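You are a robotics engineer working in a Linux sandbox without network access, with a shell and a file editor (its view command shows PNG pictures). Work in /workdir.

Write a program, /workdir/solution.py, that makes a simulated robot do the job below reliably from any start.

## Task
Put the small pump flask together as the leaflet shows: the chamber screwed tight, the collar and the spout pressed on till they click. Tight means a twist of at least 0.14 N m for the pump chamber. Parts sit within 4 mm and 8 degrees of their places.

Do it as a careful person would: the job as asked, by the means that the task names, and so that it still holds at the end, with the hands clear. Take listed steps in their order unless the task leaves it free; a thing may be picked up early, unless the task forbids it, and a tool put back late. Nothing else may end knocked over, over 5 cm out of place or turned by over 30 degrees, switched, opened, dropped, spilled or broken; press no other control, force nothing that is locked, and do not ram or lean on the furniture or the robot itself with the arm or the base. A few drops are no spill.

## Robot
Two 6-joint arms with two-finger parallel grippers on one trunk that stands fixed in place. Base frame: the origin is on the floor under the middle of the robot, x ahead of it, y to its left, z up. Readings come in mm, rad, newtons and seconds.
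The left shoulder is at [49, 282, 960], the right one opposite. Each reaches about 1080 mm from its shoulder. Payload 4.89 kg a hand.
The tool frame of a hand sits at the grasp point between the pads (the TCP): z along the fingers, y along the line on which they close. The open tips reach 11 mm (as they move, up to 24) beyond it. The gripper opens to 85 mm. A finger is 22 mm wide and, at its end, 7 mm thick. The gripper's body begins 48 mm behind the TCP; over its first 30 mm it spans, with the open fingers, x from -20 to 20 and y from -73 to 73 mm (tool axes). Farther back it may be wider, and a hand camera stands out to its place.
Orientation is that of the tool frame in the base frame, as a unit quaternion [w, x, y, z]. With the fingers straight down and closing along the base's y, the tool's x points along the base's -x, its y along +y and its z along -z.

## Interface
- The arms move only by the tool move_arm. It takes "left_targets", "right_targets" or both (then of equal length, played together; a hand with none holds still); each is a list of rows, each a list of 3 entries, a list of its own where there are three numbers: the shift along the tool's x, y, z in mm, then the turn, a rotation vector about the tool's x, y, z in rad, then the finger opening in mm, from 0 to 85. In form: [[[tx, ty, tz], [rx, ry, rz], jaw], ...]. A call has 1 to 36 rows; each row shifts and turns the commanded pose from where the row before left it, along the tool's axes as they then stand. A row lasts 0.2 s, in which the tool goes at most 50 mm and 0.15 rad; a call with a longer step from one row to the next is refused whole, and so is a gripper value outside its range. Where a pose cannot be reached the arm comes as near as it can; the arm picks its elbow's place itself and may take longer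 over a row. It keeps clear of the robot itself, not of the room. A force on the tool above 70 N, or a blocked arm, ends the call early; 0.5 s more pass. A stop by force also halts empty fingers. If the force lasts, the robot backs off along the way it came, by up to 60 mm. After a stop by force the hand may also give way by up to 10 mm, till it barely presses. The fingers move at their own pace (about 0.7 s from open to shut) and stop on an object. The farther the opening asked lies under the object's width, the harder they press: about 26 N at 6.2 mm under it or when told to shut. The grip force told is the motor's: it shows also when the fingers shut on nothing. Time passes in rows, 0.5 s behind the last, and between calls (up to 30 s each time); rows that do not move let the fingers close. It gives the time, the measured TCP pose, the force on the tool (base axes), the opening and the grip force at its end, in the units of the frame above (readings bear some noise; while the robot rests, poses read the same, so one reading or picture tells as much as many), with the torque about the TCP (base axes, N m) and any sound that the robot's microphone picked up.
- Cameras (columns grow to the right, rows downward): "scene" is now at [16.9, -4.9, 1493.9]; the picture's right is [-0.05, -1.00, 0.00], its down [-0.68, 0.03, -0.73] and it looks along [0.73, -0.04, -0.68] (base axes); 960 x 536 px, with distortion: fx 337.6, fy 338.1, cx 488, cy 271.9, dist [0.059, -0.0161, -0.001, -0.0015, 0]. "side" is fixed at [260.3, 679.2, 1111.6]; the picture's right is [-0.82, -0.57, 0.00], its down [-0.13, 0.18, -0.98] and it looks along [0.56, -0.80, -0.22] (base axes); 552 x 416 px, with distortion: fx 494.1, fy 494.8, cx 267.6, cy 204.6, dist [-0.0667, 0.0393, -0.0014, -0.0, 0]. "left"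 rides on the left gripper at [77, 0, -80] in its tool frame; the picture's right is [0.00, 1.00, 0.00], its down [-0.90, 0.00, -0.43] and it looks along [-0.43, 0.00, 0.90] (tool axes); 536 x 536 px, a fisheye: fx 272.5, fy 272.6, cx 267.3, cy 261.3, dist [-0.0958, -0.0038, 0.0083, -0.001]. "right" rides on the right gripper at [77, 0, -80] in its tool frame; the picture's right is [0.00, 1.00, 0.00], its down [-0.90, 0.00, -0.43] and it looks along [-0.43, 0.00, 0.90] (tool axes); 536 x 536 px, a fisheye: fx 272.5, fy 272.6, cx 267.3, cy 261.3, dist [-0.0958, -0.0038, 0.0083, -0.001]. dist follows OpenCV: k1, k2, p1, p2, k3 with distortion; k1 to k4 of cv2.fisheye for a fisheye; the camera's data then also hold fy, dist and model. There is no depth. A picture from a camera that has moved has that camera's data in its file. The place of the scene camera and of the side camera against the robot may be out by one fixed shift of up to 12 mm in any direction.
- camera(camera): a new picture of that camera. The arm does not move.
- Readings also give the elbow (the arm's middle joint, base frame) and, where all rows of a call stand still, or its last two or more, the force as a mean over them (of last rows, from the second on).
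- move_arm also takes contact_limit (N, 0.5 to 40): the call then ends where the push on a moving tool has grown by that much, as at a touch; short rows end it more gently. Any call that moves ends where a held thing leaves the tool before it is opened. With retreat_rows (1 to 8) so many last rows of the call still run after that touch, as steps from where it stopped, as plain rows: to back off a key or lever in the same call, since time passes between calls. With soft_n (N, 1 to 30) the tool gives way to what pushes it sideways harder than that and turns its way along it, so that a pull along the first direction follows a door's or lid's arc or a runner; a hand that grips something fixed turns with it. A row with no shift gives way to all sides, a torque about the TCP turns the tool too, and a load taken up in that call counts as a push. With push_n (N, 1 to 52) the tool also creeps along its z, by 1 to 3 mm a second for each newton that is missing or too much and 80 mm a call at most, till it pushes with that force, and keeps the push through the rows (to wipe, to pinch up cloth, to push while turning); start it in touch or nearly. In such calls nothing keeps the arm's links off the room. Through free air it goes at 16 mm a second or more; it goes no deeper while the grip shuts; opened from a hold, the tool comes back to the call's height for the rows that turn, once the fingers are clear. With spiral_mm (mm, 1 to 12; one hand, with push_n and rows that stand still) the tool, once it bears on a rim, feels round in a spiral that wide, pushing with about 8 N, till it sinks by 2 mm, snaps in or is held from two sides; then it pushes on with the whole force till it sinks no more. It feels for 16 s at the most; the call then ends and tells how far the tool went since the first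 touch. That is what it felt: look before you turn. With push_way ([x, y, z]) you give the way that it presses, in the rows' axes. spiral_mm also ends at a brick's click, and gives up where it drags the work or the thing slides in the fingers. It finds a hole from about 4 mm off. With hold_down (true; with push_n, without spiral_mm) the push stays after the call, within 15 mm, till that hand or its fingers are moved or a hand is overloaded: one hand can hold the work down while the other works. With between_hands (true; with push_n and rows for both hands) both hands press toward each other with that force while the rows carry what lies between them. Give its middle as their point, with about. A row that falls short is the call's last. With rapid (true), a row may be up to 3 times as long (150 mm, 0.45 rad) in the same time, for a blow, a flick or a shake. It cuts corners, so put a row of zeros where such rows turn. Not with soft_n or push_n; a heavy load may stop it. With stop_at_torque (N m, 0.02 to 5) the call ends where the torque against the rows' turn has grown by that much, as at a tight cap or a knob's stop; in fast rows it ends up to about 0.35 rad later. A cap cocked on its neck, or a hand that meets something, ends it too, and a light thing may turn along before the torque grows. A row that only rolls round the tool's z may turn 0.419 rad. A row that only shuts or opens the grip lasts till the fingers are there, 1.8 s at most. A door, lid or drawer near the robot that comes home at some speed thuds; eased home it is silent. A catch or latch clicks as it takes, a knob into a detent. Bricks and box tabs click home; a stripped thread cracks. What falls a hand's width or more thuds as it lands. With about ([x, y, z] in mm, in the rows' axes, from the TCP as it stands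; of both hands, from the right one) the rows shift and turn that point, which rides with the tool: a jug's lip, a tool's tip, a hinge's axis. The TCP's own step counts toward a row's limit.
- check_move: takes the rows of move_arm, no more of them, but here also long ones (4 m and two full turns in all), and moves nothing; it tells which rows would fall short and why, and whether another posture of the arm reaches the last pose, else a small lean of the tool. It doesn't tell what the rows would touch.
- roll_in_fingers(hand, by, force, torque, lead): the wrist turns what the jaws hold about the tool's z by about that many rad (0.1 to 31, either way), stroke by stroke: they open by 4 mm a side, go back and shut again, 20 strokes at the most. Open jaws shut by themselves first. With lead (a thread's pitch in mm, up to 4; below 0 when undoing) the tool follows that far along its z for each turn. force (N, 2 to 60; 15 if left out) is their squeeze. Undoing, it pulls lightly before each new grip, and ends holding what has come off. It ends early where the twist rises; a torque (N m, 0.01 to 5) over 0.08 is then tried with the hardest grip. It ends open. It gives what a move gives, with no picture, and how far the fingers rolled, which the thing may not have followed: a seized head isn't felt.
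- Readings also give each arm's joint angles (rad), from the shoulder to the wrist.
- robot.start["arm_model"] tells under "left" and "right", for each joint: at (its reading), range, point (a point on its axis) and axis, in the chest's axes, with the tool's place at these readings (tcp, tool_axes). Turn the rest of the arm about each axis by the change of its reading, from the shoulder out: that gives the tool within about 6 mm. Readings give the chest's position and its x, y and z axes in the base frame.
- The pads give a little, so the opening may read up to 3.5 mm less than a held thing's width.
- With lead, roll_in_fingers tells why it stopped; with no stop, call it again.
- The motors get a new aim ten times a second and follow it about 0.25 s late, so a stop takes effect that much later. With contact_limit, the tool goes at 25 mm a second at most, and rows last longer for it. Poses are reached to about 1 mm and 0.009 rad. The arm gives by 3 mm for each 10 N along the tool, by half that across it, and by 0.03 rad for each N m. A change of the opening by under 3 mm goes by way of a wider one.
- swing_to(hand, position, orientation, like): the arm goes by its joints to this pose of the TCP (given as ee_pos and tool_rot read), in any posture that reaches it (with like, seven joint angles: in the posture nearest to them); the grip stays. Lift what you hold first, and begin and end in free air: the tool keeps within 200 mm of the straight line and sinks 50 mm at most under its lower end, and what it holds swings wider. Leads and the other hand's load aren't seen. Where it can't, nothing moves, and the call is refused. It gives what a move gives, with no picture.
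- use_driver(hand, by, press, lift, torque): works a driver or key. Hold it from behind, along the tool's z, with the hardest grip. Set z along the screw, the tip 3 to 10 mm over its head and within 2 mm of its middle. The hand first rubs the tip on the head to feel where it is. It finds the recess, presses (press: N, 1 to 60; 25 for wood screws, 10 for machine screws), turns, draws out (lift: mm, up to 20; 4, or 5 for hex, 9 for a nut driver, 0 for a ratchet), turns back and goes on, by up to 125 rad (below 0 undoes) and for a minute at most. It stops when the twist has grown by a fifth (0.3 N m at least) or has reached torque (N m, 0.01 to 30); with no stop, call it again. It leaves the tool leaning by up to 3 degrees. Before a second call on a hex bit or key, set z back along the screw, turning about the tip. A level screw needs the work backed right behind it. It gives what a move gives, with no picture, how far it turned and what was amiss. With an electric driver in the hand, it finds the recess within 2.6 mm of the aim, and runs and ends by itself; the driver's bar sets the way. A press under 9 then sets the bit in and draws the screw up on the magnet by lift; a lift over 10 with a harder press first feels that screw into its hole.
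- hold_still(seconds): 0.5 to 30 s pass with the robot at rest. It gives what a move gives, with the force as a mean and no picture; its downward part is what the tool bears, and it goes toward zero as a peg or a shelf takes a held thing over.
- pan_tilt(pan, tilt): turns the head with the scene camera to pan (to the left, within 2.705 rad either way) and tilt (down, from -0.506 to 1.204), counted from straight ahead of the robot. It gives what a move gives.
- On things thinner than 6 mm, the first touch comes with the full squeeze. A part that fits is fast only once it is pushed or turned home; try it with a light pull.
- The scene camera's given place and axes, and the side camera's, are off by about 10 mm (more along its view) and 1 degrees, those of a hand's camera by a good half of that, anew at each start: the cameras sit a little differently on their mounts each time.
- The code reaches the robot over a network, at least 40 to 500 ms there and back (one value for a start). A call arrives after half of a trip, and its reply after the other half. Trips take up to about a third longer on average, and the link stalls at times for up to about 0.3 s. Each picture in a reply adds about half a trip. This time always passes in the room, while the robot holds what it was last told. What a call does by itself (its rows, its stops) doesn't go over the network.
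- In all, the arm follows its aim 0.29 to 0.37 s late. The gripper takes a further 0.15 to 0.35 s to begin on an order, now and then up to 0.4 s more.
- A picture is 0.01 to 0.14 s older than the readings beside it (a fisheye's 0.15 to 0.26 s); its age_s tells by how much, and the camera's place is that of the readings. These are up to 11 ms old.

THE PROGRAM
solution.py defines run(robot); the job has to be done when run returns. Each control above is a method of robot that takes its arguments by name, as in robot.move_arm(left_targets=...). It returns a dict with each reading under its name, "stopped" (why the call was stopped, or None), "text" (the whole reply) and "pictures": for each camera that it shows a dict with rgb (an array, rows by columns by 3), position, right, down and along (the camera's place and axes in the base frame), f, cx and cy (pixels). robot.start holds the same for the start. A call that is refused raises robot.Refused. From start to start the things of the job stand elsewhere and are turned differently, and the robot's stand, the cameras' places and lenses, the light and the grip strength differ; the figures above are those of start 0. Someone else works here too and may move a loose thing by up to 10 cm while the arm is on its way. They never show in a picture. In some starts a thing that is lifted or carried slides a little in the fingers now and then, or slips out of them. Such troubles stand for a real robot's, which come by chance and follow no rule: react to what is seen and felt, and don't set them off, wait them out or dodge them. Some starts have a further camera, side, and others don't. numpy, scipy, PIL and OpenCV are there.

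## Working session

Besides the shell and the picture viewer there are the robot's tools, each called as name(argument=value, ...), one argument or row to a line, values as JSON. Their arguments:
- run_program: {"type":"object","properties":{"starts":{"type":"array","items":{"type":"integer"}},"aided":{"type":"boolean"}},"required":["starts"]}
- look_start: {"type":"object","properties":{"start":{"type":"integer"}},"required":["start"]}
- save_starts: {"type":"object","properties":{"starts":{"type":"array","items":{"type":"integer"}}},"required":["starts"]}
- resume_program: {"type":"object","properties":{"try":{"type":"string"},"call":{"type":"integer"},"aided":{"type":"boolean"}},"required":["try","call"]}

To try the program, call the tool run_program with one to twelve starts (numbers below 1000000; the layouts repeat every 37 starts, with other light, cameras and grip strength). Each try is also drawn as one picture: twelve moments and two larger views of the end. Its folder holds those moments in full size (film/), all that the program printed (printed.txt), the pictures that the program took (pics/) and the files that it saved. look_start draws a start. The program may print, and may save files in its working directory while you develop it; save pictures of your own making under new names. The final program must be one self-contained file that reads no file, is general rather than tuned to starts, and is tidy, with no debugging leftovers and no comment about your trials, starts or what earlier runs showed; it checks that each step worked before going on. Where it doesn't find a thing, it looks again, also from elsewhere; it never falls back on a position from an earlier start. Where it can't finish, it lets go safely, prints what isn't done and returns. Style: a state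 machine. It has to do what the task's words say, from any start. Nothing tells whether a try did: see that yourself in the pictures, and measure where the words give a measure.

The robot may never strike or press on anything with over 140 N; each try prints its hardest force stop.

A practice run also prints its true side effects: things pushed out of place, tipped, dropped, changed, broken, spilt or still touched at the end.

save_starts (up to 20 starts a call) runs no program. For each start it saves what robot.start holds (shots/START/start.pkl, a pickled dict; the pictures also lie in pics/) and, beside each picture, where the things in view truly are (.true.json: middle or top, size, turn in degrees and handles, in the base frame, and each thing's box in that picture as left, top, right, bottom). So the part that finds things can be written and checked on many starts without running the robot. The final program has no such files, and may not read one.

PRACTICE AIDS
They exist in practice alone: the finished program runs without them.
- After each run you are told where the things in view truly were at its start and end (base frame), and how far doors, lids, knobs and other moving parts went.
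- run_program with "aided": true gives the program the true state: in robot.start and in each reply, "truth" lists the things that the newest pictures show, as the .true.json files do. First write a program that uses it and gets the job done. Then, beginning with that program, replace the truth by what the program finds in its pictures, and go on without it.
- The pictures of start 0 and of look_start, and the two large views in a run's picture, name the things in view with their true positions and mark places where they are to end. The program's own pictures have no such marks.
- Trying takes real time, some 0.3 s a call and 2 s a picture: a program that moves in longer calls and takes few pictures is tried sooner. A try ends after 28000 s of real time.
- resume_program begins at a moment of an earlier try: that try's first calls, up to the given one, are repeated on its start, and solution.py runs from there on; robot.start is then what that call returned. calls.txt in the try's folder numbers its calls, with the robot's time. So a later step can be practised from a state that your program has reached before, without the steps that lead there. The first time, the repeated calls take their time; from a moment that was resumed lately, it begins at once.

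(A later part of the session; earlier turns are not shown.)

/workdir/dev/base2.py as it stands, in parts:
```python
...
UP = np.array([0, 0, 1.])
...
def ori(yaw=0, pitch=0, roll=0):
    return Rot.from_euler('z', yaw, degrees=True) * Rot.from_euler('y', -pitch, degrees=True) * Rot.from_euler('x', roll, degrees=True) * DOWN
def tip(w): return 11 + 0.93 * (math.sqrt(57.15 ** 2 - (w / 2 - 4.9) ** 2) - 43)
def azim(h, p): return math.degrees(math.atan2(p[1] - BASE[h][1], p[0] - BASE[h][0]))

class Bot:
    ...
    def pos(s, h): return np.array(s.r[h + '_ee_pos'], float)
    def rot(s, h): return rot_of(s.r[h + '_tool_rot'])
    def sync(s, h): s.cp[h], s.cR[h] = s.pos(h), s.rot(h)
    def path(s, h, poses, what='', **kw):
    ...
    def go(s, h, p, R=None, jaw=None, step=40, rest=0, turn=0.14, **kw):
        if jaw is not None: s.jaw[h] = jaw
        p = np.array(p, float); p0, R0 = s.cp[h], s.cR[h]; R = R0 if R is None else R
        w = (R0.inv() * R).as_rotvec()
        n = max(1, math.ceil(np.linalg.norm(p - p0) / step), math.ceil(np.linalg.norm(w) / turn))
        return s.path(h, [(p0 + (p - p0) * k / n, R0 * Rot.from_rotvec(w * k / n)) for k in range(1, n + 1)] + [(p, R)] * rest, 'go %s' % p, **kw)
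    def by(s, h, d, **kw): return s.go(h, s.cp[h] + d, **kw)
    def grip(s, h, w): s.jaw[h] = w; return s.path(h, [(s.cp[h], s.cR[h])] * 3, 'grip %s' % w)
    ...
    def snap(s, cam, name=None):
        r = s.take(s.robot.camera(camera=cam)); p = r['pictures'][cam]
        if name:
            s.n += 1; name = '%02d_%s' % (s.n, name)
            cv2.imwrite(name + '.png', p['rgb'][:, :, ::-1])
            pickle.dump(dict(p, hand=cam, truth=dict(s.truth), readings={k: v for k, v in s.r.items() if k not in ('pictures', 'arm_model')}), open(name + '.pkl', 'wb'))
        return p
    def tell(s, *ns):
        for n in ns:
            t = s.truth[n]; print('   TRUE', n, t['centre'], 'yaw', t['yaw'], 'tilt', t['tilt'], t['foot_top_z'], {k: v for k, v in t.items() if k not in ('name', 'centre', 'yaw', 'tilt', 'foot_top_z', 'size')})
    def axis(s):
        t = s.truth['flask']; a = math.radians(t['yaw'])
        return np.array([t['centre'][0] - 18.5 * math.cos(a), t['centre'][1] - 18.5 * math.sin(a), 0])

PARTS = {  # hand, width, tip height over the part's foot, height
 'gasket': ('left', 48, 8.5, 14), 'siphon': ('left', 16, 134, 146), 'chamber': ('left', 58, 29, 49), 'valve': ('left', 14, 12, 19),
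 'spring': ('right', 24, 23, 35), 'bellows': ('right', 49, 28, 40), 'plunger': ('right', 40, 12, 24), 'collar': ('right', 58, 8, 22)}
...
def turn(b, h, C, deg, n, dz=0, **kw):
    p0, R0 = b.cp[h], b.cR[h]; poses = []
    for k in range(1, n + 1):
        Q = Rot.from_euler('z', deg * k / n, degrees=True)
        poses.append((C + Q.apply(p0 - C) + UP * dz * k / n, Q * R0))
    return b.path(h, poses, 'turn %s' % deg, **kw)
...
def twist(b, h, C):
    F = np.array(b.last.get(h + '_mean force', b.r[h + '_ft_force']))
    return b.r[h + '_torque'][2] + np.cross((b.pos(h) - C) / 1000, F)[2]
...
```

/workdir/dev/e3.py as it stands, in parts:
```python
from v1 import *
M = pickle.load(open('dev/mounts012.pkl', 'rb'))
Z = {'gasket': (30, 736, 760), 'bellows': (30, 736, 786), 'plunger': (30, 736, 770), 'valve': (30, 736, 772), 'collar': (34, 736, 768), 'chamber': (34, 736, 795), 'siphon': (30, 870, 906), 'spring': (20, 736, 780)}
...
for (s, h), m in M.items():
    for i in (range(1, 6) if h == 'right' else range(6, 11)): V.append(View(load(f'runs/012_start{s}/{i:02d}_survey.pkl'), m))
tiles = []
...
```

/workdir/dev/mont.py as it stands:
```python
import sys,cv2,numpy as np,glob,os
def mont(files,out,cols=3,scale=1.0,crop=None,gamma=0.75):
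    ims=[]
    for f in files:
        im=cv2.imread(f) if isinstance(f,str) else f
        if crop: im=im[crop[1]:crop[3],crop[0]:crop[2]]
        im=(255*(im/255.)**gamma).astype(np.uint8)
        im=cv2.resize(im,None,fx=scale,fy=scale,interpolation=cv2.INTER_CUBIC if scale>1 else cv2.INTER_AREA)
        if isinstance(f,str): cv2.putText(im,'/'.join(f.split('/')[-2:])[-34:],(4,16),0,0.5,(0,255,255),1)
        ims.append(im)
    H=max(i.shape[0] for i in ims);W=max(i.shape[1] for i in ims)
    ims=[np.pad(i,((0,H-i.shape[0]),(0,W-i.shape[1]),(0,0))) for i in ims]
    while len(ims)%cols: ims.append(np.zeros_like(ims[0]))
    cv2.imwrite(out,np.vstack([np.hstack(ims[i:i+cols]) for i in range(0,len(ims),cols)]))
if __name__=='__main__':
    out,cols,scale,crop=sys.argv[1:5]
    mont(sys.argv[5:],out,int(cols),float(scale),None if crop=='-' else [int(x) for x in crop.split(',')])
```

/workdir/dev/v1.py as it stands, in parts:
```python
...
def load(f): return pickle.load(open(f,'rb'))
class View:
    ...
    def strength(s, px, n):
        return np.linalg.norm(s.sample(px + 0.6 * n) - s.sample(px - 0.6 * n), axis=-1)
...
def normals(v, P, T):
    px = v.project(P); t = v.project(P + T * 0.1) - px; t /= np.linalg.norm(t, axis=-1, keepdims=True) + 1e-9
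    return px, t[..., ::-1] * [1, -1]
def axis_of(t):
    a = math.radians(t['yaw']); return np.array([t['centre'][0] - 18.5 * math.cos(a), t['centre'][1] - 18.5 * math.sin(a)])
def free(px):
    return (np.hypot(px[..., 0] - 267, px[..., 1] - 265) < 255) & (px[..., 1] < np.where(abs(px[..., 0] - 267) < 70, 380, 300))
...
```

View /workdir/v/prof1.png

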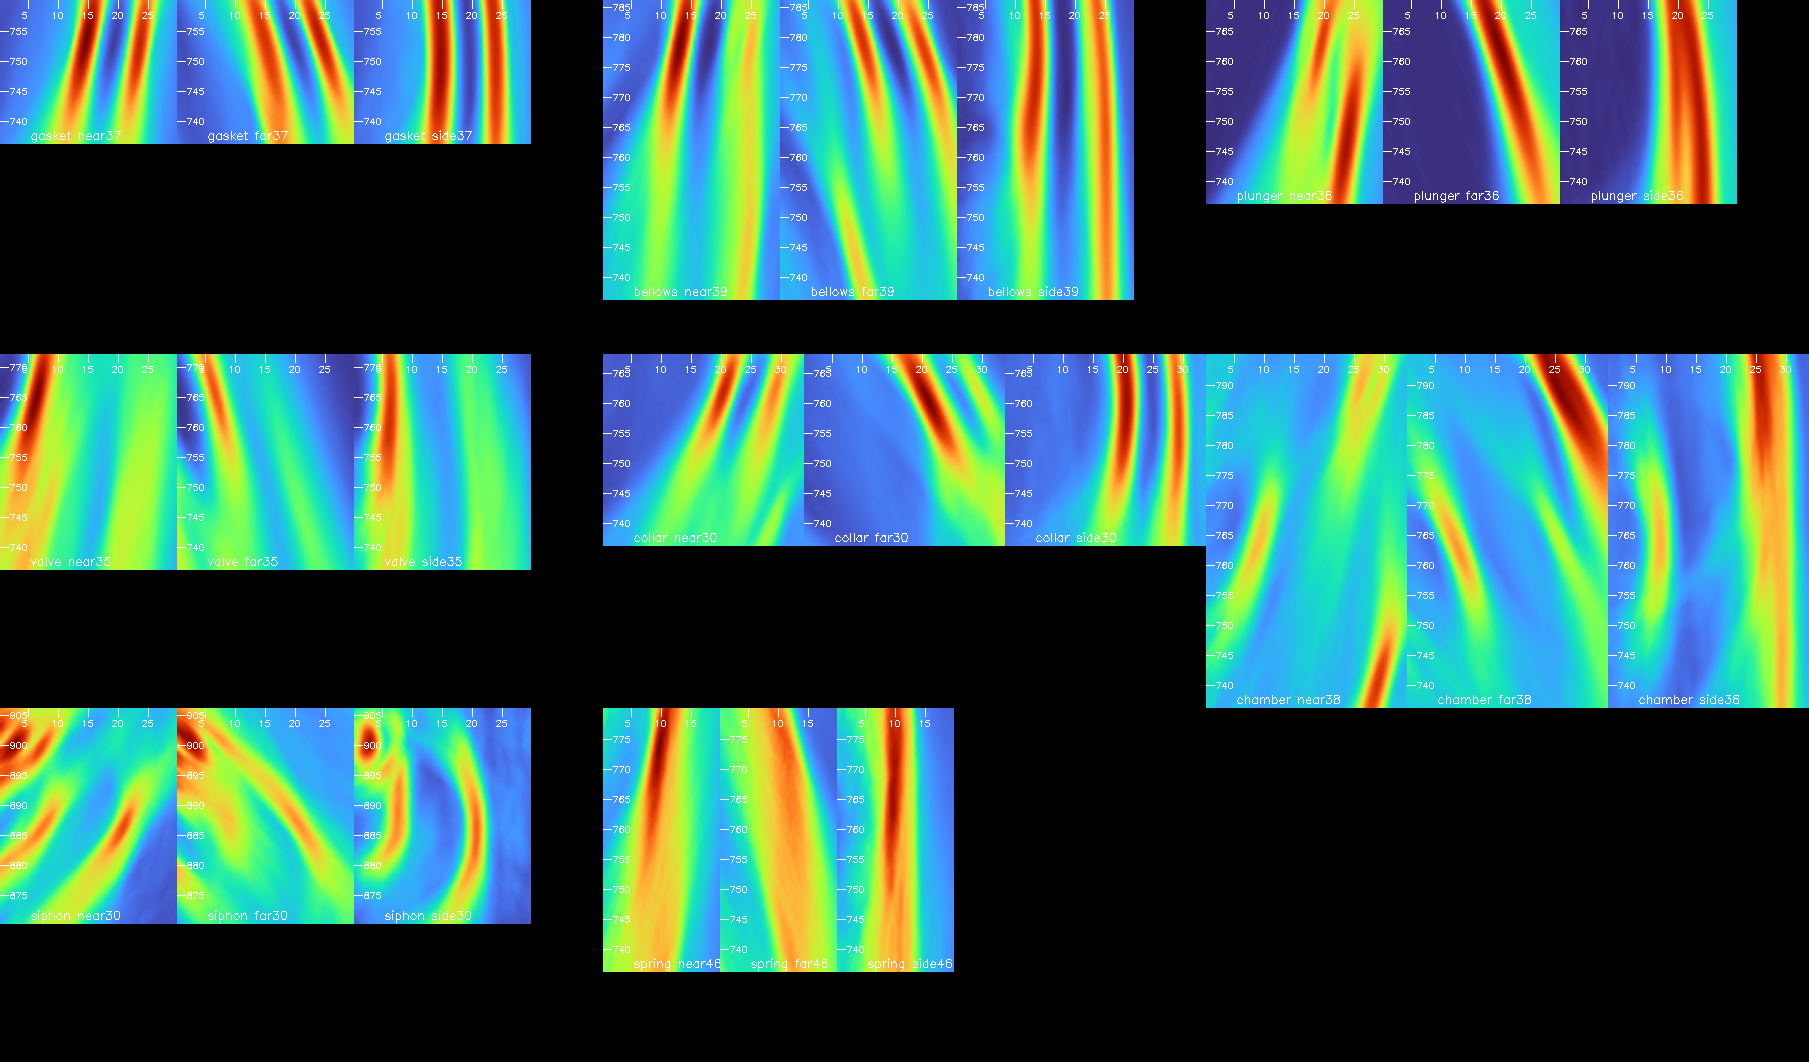

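View /workdir/v/prof.png

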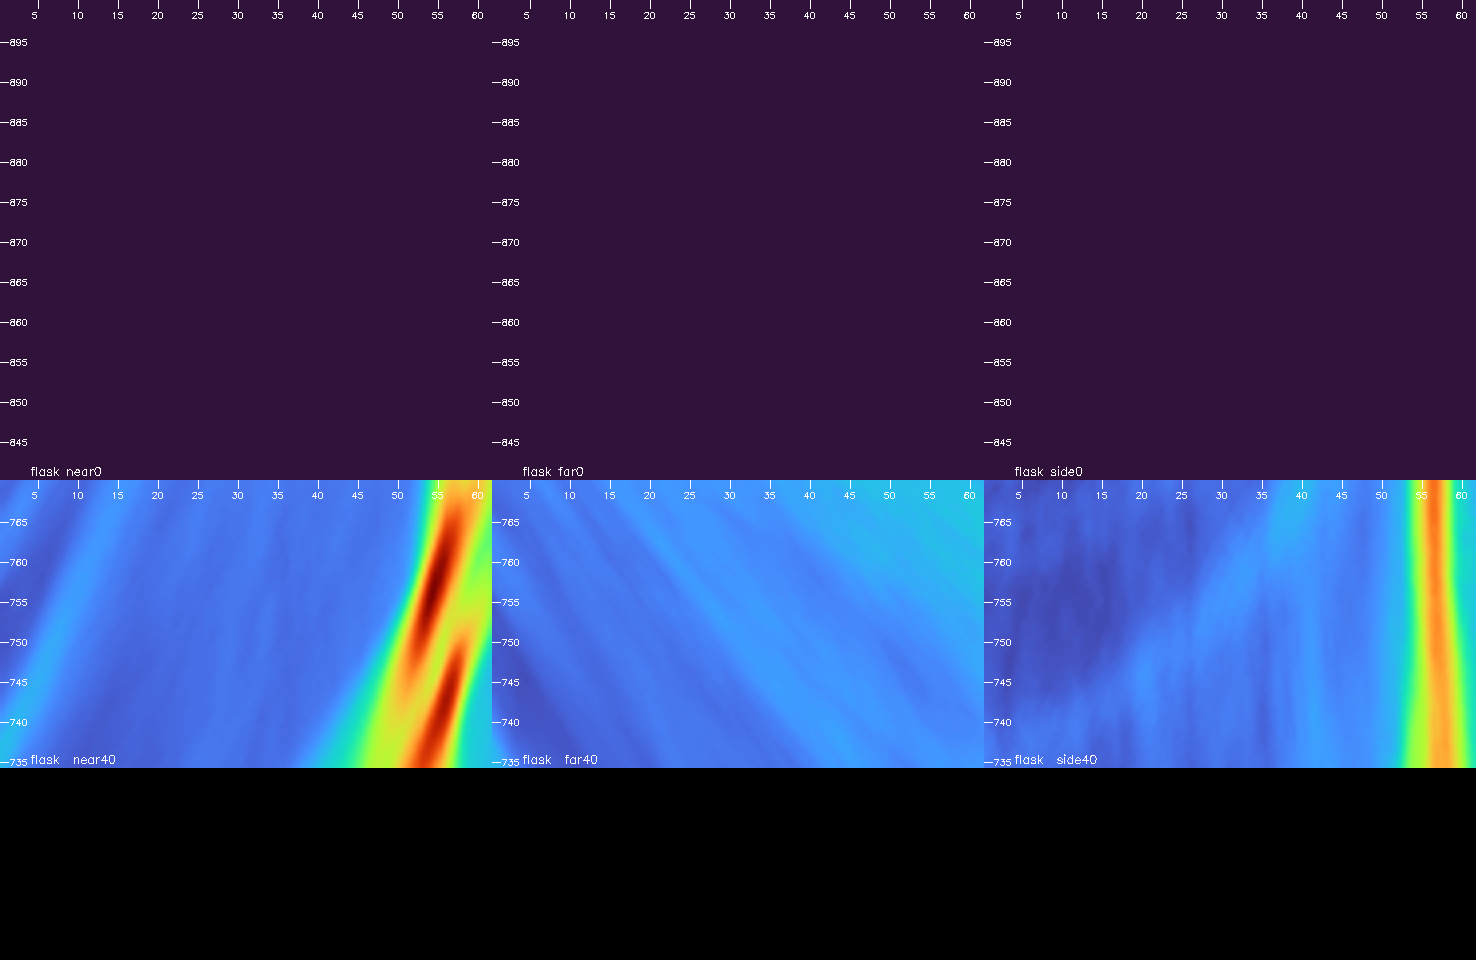

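```bash
cd /workdir; cat > dev/e4.py <<'EOF'
from v1 import *
from mont import mont
M = pickle.load(open('dev/mounts012.pkl', 'rb'))
V = []
for (s, h), m in M.items():
    for i in (range(1, 6) if h == 'right' else range(6, 11)): V.append(View(load(f'runs/012_start{s}/{i:02d}_survey.pkl'), m))
R, z0, z1 = 62, 846, 900
rs = np.arange(12.5, R, 0.5); zs = np.arange(z1, z0, -0.5); acc = np.zeros((3, len(zs), len(rs))); cnt = acc * 0 + 1e-6
for v in V:
    c = axis_of(v.pic['truth']['flask']); d = np.array([*c, z1]) - v.pos
    a0 = math.atan2(-d[1], -d[0])
    for k, angs in enumerate((np.linspace(-1.2, 1.2, 9), np.pi + np.linspace(-1.2, 1.2, 9), np.array([-1.35, 1.35, -1.5, 1.5]))):
        a = a0 + angs
        P = np.stack(np.broadcast_arrays(c[0] + rs[None, :, None] * np.cos(a), c[1] + rs[None, :, None] * np.sin(a), zs[:, None, None]), -1).reshape(len(zs), -1, 3)
        T = np.tile(np.stack([-np.sin(a), np.cos(a), 0 * a], -1), (len(rs), 1))
        px, nn = normals(v, P, T); S = v.strength(px, nn).reshape(len(zs), len(rs), -1); ok = free(px).reshape(S.shape)
        acc[k] += (ok * S / (S + 30)).sum(-1); cnt[k] += ok.sum(-1)
acc /= cnt; row = []; q = 12
for k in range(3):
    im = cv2.applyColorMap((255 * np.clip(acc[k] / acc.max(), 0, 1)).astype(np.uint8), cv2.COLORMAP_TURBO); im = cv2.resize(im, None, fx=6, fy=6, interpolation=cv2.INTER_CUBIC)
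    for r in range(15, R, 5): x = int((r - 12.25) * q); cv2.line(im, (x, 0), (x, 999), (160, 160, 160)); cv2.putText(im, str(r), (x - 9, 18), 0, 0.4, (255, 255, 255))
    for z in range(850, z1, 5): y = int((z1 - z + 0.25) * q); cv2.line(im, (0, y), (999, y), (160, 160, 160)); cv2.putText(im, str(z), (9, y + 3), 0, 0.4, (255, 255, 255))
    row.append(im)
cv2.imwrite('v/prof.png', np.hstack(row))
EOF
python3 dev/e4.py; ls runs/003_start0/*.png
```

```text
runs/003_start0/bellows0.png
runs/003_start0/bellows1.png
runs/003_start0/chamber0.png
runs/003_start0/collar0.png
runs/003_start0/collar1.png
runs/003_start0/film.png
runs/003_start0/flask0.png
runs/003_start0/flask1.png
runs/003_start0/flask2.png
runs/003_start0/flask3.png
runs/003_start0/gasket0.png
runs/003_start0/gasket1.png
runs/003_start0/gasket2.png
runs/003_start0/leafA.png
runs/003_start0/plunger0.png
runs/003_start0/plunger1.png
runs/003_start0/siphon0.png
runs/003_start0/siphon1.png
runs/003_start0/siphon2.png
runs/003_start0/spout0.png
runs/003_start0/spout1.png
runs/003_start0/spout2.png
runs/003_start0/spout3.png
runs/003_start0/spring0.png
runs/003_start0/spring1.png
runs/003_start0/valve0.png
runs/003_start0/valve1.png
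```

View /workdir/v/prof.png

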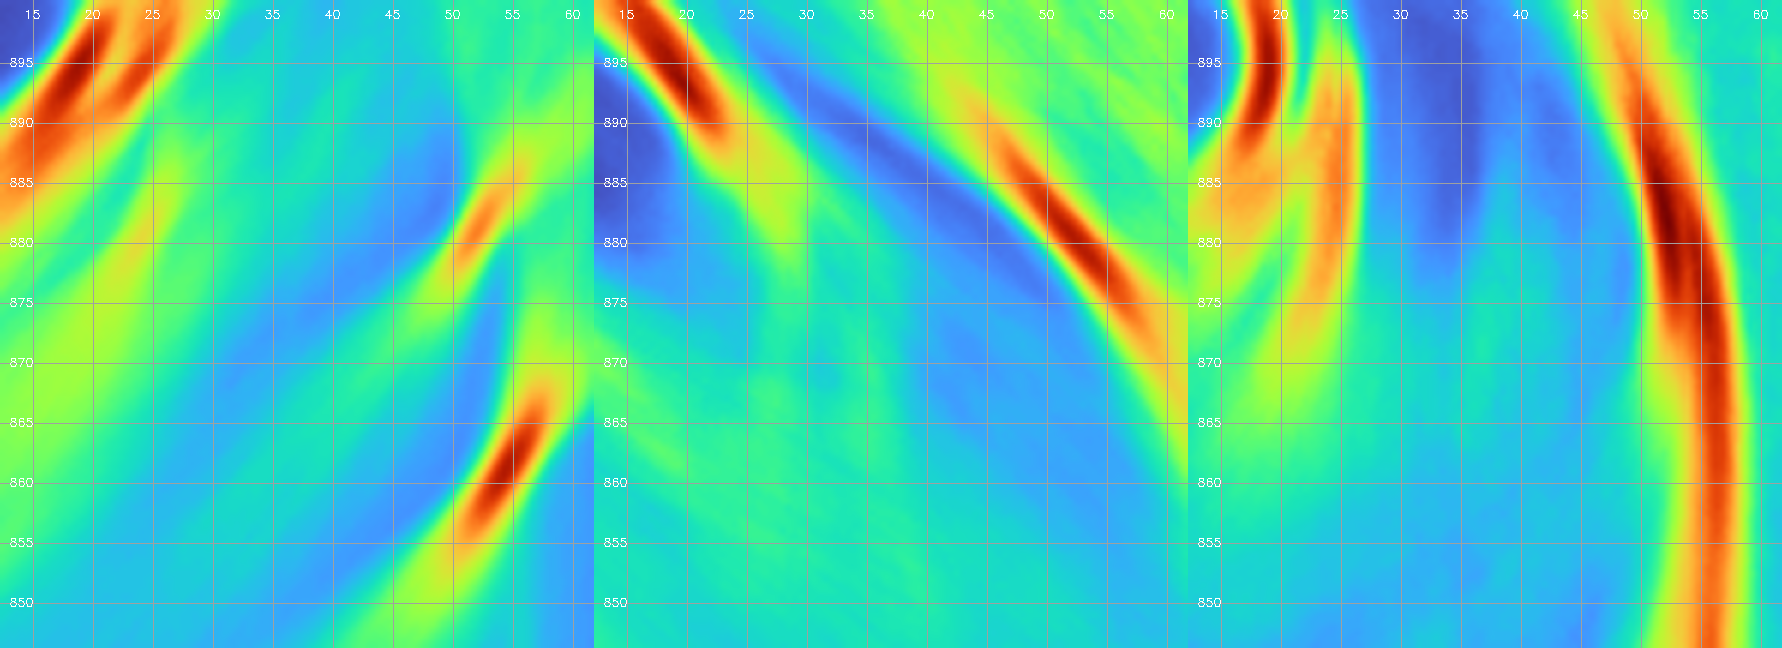

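```bash
cd /workdir; python3 dev/mont.py v/s2.png 5 1.75 160,160,378,380 runs/006_start0/0[1267]*.png runs/006_start0/1[012]*.png runs/010_start0/0[12367]*.png runs/010_start0/1[128]*.png  runs/010_start0/2[123]*.png runs/011_start0/0[34]*.png
```

```text
(no output)
```

View /workdir/v/s2.png

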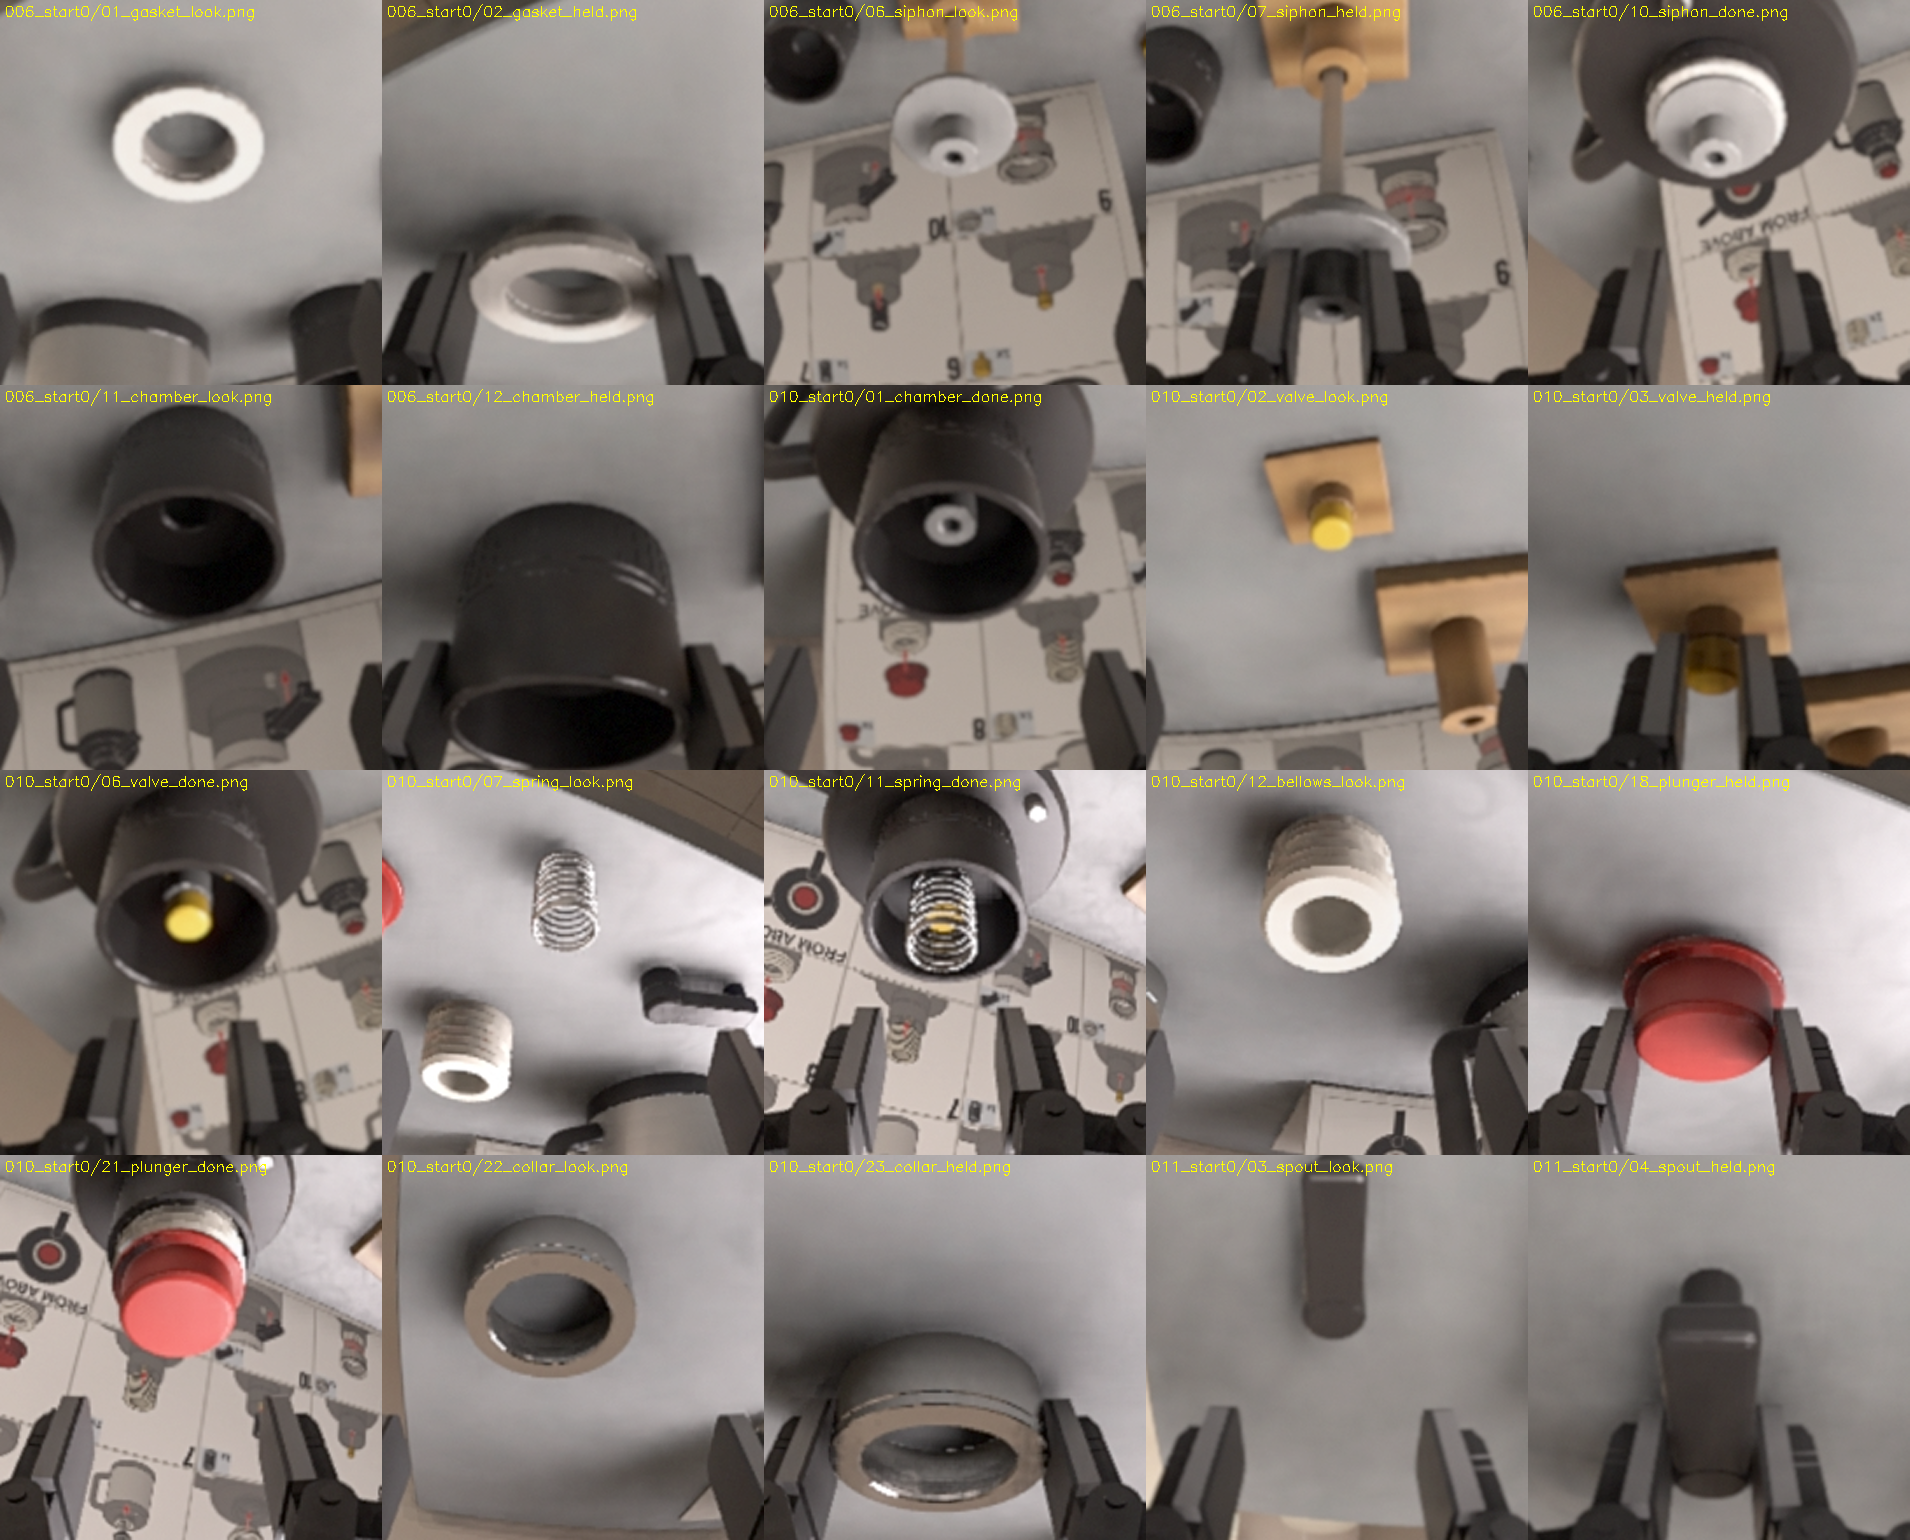

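```bash
cd /workdir; grep -h -i -m3 "check\|reach" runs/00[25]_start0/printed.txt | cut -c1-600; python3 - <<'EOF'
import json,glob,math
for s in range(20):
    T={}
    for f in glob.glob(f'shots/{s}/**/*.true.json',recursive=True):
        d=json.load(open(f)); d=d if isinstance(d,list) else d.get('things',d)
        for t in d: T.setdefault(t['name'],t)
    if s==0: print([(k,v['size']) for k,v in T.items()])
    L=[v for k,v in T.items() if 'leaflet' in k]; g=lambda n:[v for k,v in T.items() if k.endswith(n)][0]['centre'][:2]
    print(s,[(l['centre'],l['yaw']) for l in L][:2],'flask',g('pump flask'),'cham',g('chamber'),'siph',g('siphon'),'collar',g('collar'))
EOF
sed -n '/^def run/,$p' runs/011_start0/solution.py
```

```text
1 dt 1.0 [ 930.   10. 1040.] err [-4.4 -0.2  0. ] rot err [-0.23 -0.17 -0.21] None ['left hand out of reach, approached as far as the arm can', "left joints allow a turn about the tool's z of"] 
1 dt 1.0 [ 960.   10. 1040.] err [-32.6   0.9  -1.3] rot err [-0.05 -0.46 -0.29] None ['left hand out of reach, approached as far as the arm can', "left joints allow a turn about the tool's z of"] 
{'stopped': None, 'text': 'left hand would fall short: row 1 (row 1: joint 3 at its end (1 is at the shoulder); short by 40.0 mm and 0.0 rad; no clear posture reaches the last pose from here; it does with the tool turned by [-0.227, -0.471, 0.0] rad about the base axes)', 'left hand would fall short': 'row 1 (row 1: joint 3 at its end (1 is at the shoulder); short by 40.0 mm and 0.0 rad; no clear posture reaches the last pose from here; it does with the tool turned by [-0.227, -0.471, 0.0] rad about the base axes)', 'truth': [{'name': 'small pump flask', 'centre': [844.0, -4.0, 817.0], 'size':
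[('small pump flask', [149.0, 112.0, 154.0]), ('neck gasket', [48.0, 48.0, 14.0]), ('short siphon', [42.0, 42.0, 146.0]), ('air valve', [14.0, 14.0, 19.0]), ('pump spring', [24.0, 24.0, 35.0]), ('pump bellows', [49.0, 49.0, 40.0]), ('red plunger', [48.0, 48.0, 24.0]), ('pump chamber', [58.0, 58.0, 49.0]), ('top collar', [58.0, 58.0, 22.0]), ('flask spout', [21.0, 62.0, 22.0]), ('wooden valve holder', [40.0, 40.0, 16.0]), ('wooden siphon holder', [70.0, 70.0, 60.0]), ('new seal', [50.0, 50.0, 9.0]), ('black thumb nut', [21.0, 21.0, 14.0]), ('brass ring nut', [45.0, 52.0, 12.0]), ('flask leaflet', [420.0, 145.0, 287.0])]
0 [([1026.0, 114.0, 883.0], -87.0)] flask [844.0, -4.0] cham [866.0, 147.0] siph [855.0, 241.0] collar [906.0, -231.0]
1 [] flask [873.0, -5.0] cham [832.0, 137.0] siph [867.0, 223.0] collar [897.0, -198.0]
2 [] flask [819.0, -9.0] cham [851.0, 166.0] siph [840.0, 269.0] collar [948.0, -175.0]
3 [] flask [815.0, -12.0] cham [904.0, 154.0] siph [875.0, 263.0] collar [875.0, -208.0]
4 [] flask [869.0, -2.0] cham [871.0, 129.0] siph [840.0, 227.0] collar [920.0, -200.0]
5 [] flask [813.0, -14.0] cham [866.0, 120.0] siph [868.0, 229.0] collar [916.0, -196.0]
6 [] flask [868.0, 3.0] cham [873.0, 163.0] siph [878.0, 261.0] collar [907.0, -133.0]
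7 [] flask [899.0, -6.0] cham [899.0, 130.0] siph [895.0, 232.0] collar [938.0, -197.0]
8 [] flask [860.0, -2.0] cham [862.0, 141.0] siph [886.0, 278.0] collar [923.0, -173.0]
9 [] flask [882.0, -6.0] cham [818.0, 130.0] siph [832.0, 247.0] collar [918.0, -193.0]
10 [] flask [843.0, -8.0] cham [863.0, 129.0] siph [834.0, 253.0] collar [860.0, -225.0]
11 [] flask [823.0, -9.0] cham [848.0, 147.0] siph [848.0, 259.0] collar [860.0, -223.0]
12 [] flask [866.0, -1.0] cham [856.0, 130.0] siph [878.0, 220.0] collar [938.0, -163.0]
13 [] flask [864.0, -1.0] cham [885.0, 133.0] siph [883.0, 260.0] collar [894.0, -229.0]
14 [] flask [840.0, -10.0] cham [843.0, 126.0] siph [876.0, 227.0] collar [857.0, -236.0]
15 [] flask [819.0, -8.0] cham [860.0, 121.0] siph [856.0, 273.0] collar [917.0, -218.0]
16 [] flask [838.0, -7.0] cham [824.0, 159.0] siph [863.0, 254.0] collar [908.0, -233.0]
17 [] flask [834.0, -9.0] cham [864.0, 135.0] siph [847.0, 259.0] collar [841.0, -216.0]
18 [] flask [887.0, 1.0] cham [883.0, 138.0] siph [876.0, 250.0] collar [903.0, -231.0]
19 [] flask [872.0, -5.0] cham [853.0, 131.0] siph [856.0, 257.0] collar [953.0, -212.0]
def run(robot):
    b = Bot(robot); h = 'right'; b.jaw[h] = 0
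    for k in range(12):
        b.by(h, -UP * 3, step=1.5, rest=2)
        if 'sound' in b.last['text'] or b.last[h + '_mean force'][2] > 30: break
    print(b.last['text'][:300])
    b.snap(h, 'collar_push'); b.tell('collar', 'plunger', 'flask')
    b.by(h, UP * 8, step=2, rest=2); b.by(h, UP * 6, step=2, rest=2); b.by(h, UP * 3, step=2, rest=2)
    b.grip(h, 70); b.by(h, UP * 50, rest=1); b.snap(h, 'collar_done'); b.tell('collar', 'plunger', 'flask')
    t = b.truth['spout']; a = math.radians(t['yaw']); d = np.array([math.sin(a), -math.cos(a), 0]); print('nozzle dir', d)
    S = np.array([*t['centre'][:2], 740]) - d * 20.5
    yaw = math.degrees(math.atan2(-d[1], -d[0]))
    b.go(h, [600, -300, 1030], ori(0, 20))
    h = 'left'
    R = ori(yaw, 20); tcp = S + d * 4 + UP * 13 - R.apply([0, 0, tip(20) - 4])
    b.go(h, [*tcp[:2], 1000], R, jaw=85); b.go(h, tcp + UP * 55, jaw=45, rest=2); b.snap(h, 'spout_look')
    b.go(h, tcp + UP * 25); b.go(h, tcp, step=4, contact_limit=5); b.grip(h, 0); b.snap(h, 'spout_held'); b.tell('spout')
    off = b.rot(h).inv().apply(S - b.pos(h))
    b.by(h, UP * 15, step=3); b.by(h, UP * 160)
    f = b.truth['flask']; a = math.radians(f['yaw']); d = np.array([math.sin(a), -math.cos(a), 0])
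    G = b.axis() + d * 44; R = ori(math.degrees(math.atan2(-d[1], -d[0])), 20)
    at = lambda z: G + UP * z - R.apply(off)
    b.go(h, at(895) + d * 50, R); b.go(h, at(895), step=8); b.go(h, at(890), step=1, rest=2); b.snap(h, 'spout_over'); b.tell('spout', 'flask')
    b.go(h, at(865), step=1, contact_limit=4); print('   foot at', b.pos(h) + b.rot(h).apply(off)); b.snap(h, 'spout_in'); b.tell('spout', 'flask')
    for k in range(12):
        b.by(h, -UP * 2, step=1, rest=2)
        if 'sound' in b.last['text'] or b.last[h + '_mean force'][2] > 25: break
    b.snap(h, 'spout_push'); b.tell('spout', 'flask')
```

```bash
cd /workdir; cat dev/base2.py > solution.py; cat >> solution.py <<'EOF'

import builtins
LOG = open('log.txt', 'w')
def print(*a): builtins.print(*a, file=LOG, flush=True)
def note(*a): print('NOTE', *a); builtins.print(*a)
def hull(w):
    t = tip(w); P = []
    for s in (-1, 1):
        for x in (-1, 0, 1):
            P += [(11 * x, s * (w / 2 + 8), t), (11 * x, s * (w / 2 + 13), t - 30), (14 * x, s * (w / 2 + 30), t - 50), (20 * x, s * max(55, w / 2 + 31), -48), (20 * x, s * max(55, w / 2 + 31), -80)]
    for a in np.arange(12) * math.pi / 6:
        c, s = math.cos(a), math.sin(a)
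        P += [(45 * c, 45 * s, -80), (48 * c, 48 * s, -130), (55 * c, 55 * s, -180), (77 + 22 * c, 25 * s, -75 + 10 * c)]
    return np.array(P)
def clearance(b, n, p, R, w):
    P = p + R.apply(hull(w)); d = [P[P[:, 2] > p[2] + 5][:, 2].min() - 740]
    obs = [(t['centre'][:2], max(t['size'][:2]) * (0.7 if 'holder' in t['name'] else 0.5), t['foot_top_z'][1]) for k, t in b.all.items() if not k.endswith(n) and 'leaflet' not in k and not k.endswith('pump flask') and not (n in k and 'holder' in k)]
    A = b.axis()[:2]; a = math.radians(b.truth['flask']['yaw']); u = np.array([math.cos(a), math.sin(a)])
    obs += [(A, 56, 880), (A + 70 * u, 14, 875), (A + 84 * u, 12, 875)]
    for c, r, top in obs: d.append(np.hypot(np.maximum(np.linalg.norm(P[:, :2] - c, axis=1) - r, 0), np.maximum(P[:, 2] - top, 0)).min())
    return min(d)
def reach(b, h, poses):
    rows = []; p0, R0 = b.cp[h], b.cR[h]
    for p, R in poses:
        rows.append([R0.inv().apply(p - p0).tolist(), (R0.inv() * R).as_rotvec().tolist(), float(b.jaw[h])]); p0, R0 = p, R
    r = b.robot.check_move(**{h + '_targets': rows}); ok = not any('short' in k for k in r)
    if not ok: print('   check', r['text'][:150])
    return ok
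def take(s, r):
    s.r.update(r); s.last = r
    if not hasattr(s, 'all'): s.all = {}; s.busy = None
    for x in r.get('truth') or []:
        k = x['name']; o = s.all.get(k)
        if o and not (s.busy and k.endswith(s.busy)) and (np.linalg.norm(np.subtract(o['centre'], x['centre'])) > 4 or abs(o['tilt'] - x['tilt']) > 5):
            note('[%.0f] MOVED' % s.r['clock'], k, o['centre'], o['yaw'], '->', x['centre'], x['yaw'], x['tilt'], 'busy', s.busy)
        s.all[k] = x; s.truth[k.split()[-1]] = x
    return r
Bot.take = take
def foot(b, n):
    t = b.truth[n]; P = np.array([*t['centre'][:2], t['foot_top_z'][0]])
    if n == 'spout': a = math.radians(t['yaw']); P = P - 20.5 * np.array([math.sin(a), -math.cos(a), 0])
    return P
PARTS['spout'] = ('left', 21, 9, 22)
SEATS = dict(gasket=(894, 884), siphon=(898, 770), chamber=(916, 890), valve=(916, 907), spring=(926, 906), bellows=(941, 906), plunger=(946, 942), collar=(966, 932), spout=(888, 880))
def plan(b, h, n):
    _, w, bite, H = PARTS[n]; P = foot(b, n); C = []
    if n == 'spout':
        a = math.radians(b.truth[n]['yaw']); d = np.array([math.sin(a), -math.cos(a), 0]); P = P + 4 * d
        opts = [(math.degrees(math.atan2(-d[1], -d[0])), 20, 0)]
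    else: opts = [(azim(h, P) + dy, 20, abs(dy)) for dy in range(-90, 91, 15)]
    for yaw, pitch, cost in opts:
        R = ori(yaw, pitch); tcp = P + UP * (bite + 4) - R.apply([0, 0, tip(w) - 4]); c = clearance(b, n, tcp, R, min(85, w + 16))
        C.append((min(c, 12) - 0.05 * cost, c, cost, tcp, R))
    for _, c, cost, tcp, R in sorted(C, key=lambda c: -c[0]):
        if reach(b, h, [(np.array([*tcp[:2], 1000]), R), (tcp, R)]): break
    print('   plan', n, 'clear %.1f dyaw %d' % (c, cost)); return tcp, R
def pick2(b, n):
    h, w, bite, H = PARTS[n]; b.busy = None
    b.jaw[h] = 85
    for k in range(3):
        P = foot(b, n); tcp, R = plan(b, h, n)
        b.go(h, [*b.cp[h][:2], 1010]); b.go(h, [*tcp[:2], 1010], R, jaw=min(85, w + 16))
        b.go(h, tcp + UP * 55, rest=2); b.snap(h, n + '_look')
        if np.linalg.norm(foot(b, n) - P) < 3: break
    b.go(h, tcp + UP * 30); b.go(h, tcp, step=4, contact_limit=5)
    if b.last['stopped']: note('pick contact', n, b.pos(h) - tcp)
    b.snap(h, n + '_down'); b.busy = n
    b.grip(h, 0); b.snap(h, n + '_held'); b.tell(n)
    off = b.rot(h).inv().apply(foot(b, n) - b.pos(h)); b.pitchR = b.rot(h)
    b.by(h, UP * 15, step=3); lost(b, n)
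    b.by(h, UP * 45, step=10); lost(b, n)
    b.go(h, [*b.cp[h][:2], max(1000, SEATS[n][0] + 55) + bite]); lost(b, n)
    return h, off
class Lost(Exception): pass
def lost(b, n):
    if b.last['stopped']:
        h = PARTS[n][0]; note('[%.0f] STOP' % b.r['clock'], n, b.last['stopped'][:120], b.pos(h), b.r[h + '_gripper_width'], b.last.get('heard')); raise Lost
def place2(b, n, h, off):
    entry, seat = SEATS[n]; w = PARTS[n][1]
    def aim():
        A = b.axis(); R = ori(azim(h, A), 20)
        if n == 'spout':
            a = math.radians(b.truth['flask']['yaw']); d = np.array([math.sin(a), -math.cos(a), 0]); A = A + 44 * d; R = ori(math.degrees(math.atan2(-d[1], -d[0])), 20)
        return A, R
    A, R = aim(); at = lambda z: A + UP * z - R.apply(off)
    side = R.apply([40, 0, 0]) * [1, 1, 0] * (n == 'spout')
    b.go(h, np.array([*at(0)[:2], b.cp[h][2]]) + side, R); lost(b, n)
    b.go(h, at(entry + (45 if n != 'siphon' else 25)) + side, step=15, rest=2); lost(b, n); b.snap(h, n + '_high'); b.tell(n, 'flask'); A, R = aim()
    if n == 'spout': b.go(h, at(entry + 12) + side, step=15)
    b.go(h, at(entry + 12), R, step=15); lost(b, n); b.go(h, at(entry + 5), step=2, rest=2); lost(b, n)
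    b.snap(h, n + '_over'); b.tell(n, 'flask')
    now = b.rot(h).inv().apply(foot(b, n) - b.pos(h))
    if np.linalg.norm(now - off) > 2.2 or b.truth[n]['tilt'] > 2: note('[%.0f] SLID' % b.r['clock'], n, off, '->', now, 'tilt', b.truth[n]['tilt']); off = now; b.go(h, at(entry + 5), step=2)
    b.go(h, at(max(entry - 4, seat - 3)), step=1, contact_limit=4)
    if not b.last['stopped'] and entry - seat > 30: b.go(h, at(seat + 22), step=5, contact_limit=4)
    if not b.last['stopped']: b.go(h, at(seat - 8), step=1.5, contact_limit=4)
    z = lambda: (b.pos(h) + b.rot(h).apply(off))[2]
    print('   foot at', z(), 'seat', seat)
    b.snap(h, n + '_in'); b.tell(n, 'flask')
    if z() > seat + 3:
        b.sync(h); r = b.path(h, [(b.cp[h], b.cR[h])] * 3, 'spiral', push_n=7 if n not in ('collar', 'spout') else 14, spiral_mm=3, push_way=b.cR[h].inv().apply(-UP).tolist())
        print('   foot at', z(), r['text'][:200]); b.snap(h, n + '_in2'); b.tell(n, 'flask')
    if n in ('collar', 'spout'):
        for k in range(8):
            if 'snap' in str(b.last.get('heard')) or b.r[h + '_ft_force'][2] > 16: break
            b.by(h, -UP * 3, step=1.5, rest=2)
    if n == 'chamber': return screw2(b, h)
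    f = b.r[h + '_ft_force'][2]
    if f > 3: b.sync(h); b.by(h, UP * 0.2, rest=1)
    b.grip(h, min(85, w + 8)); b.by(h, UP * 45, step=8, rest=1); b.snap(h, n + '_done'); b.tell(n, 'flask')
def screw2(b, h):
    C = b.axis(); b.sync(h); y0 = b.truth['flask']['yaw']
    b.grip(h, 66); turn(b, h, C, 50, 7); T = 0
    for s in range(13):
        b.grip(h, 0); push = 4 if s < 7 else 16; b.by(h, -UP * push, step=4)
        turn(b, h, C, -100, 13 if s < 7 else 22, dz=-0.83, stop_at_torque=0.2)
        if b.last['stopped']:
            for k in range(8):
                turn(b, h, C, -4, 1); b.take(b.robot.hold_still(seconds=0.5)); T = twist(b, h, C); print('   twist', T, b.last[h + '_mean force'])
                if T > 0.28: break
            b.grip(h, 68); break
        b.by(h, UP * push, step=4); b.grip(h, 66)
        turn(b, h, C, 100, 13)
    b.by(h, UP * 60, rest=1); b.snap(h, 'chamber_done'); b.tell('chamber', 'flask'); note('strokes', s, 'twist %.2f' % T, 'flask turned', b.truth['flask']['yaw'] - y0)
VIEWS = {'left': [((740, 250, 1050), 0, 0), ((810, 170, 960), 60, 5), ((800, 150, 960), -20, 20), ((810, 110, 960), -90, 5)],
         'right': [((740, -220, 1050), 0, 0), ((810, -170, 960), -60, 5), ((800, -140, 960), 20, 20), ((810, -100, 960), 90, 5)]}
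def park(b, h):
    b.go(h, [*b.cp[h][:2], max(1040, b.cp[h][2])]); b.go(h, [600, 330 if h == 'left' else -330, 1060], ori(0, 10))
def run(robot):
    b = Bot(robot); park(b, 'right'); cur = None
    for n in PARTS:
        h = PARTS[n][0]
        if h != cur:
            if cur: park(b, cur)
            if n != 'spout':
                for p, yaw, pitch in VIEWS[h]:
                    b.go(h, np.add(p, [0, 0, 40 * (h == 'right' and p[2] < 1000)]), ori(yaw, pitch), jaw=85); b.snap(h, 'survey')
            cur = h
        for attempt in range(3):
            try:
                h, off = pick2(b, n); place2(b, n, h, off); break
            except Lost:
                b.take(robot.hold_still(seconds=2)); print(b.last['text'][:100], b.last.get('heard')); b.snap(h, n + '_lost'); b.tell(n)
                b.sync(h); b.go(h, [*b.cp[h][:2], 1030], jaw=85); b.snap(h, n + '_lost2'); b.snap('scene', n + '_lost3'); t = b.truth[n]; note('lies', t['centre'], t['tilt'], t['yaw'], t['foot_top_z'])
                if t['tilt'] > 10: return
        t = b.truth[n]; A = b.axis()
        if abs(t['foot_top_z'][0] - (SEATS[n][1] if n != 'chamber' else 883)) > 2.5: note('BAD', n, t['centre'], t['tilt'], t['foot_top_z'], A)
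    park(b, cur); note('end', b.r['clock'])
EOF
python3 -c "import ast;ast.parse(open('solution.py').read())"; cp solution.py dev/aided13.py
```

```text
(no output)
```

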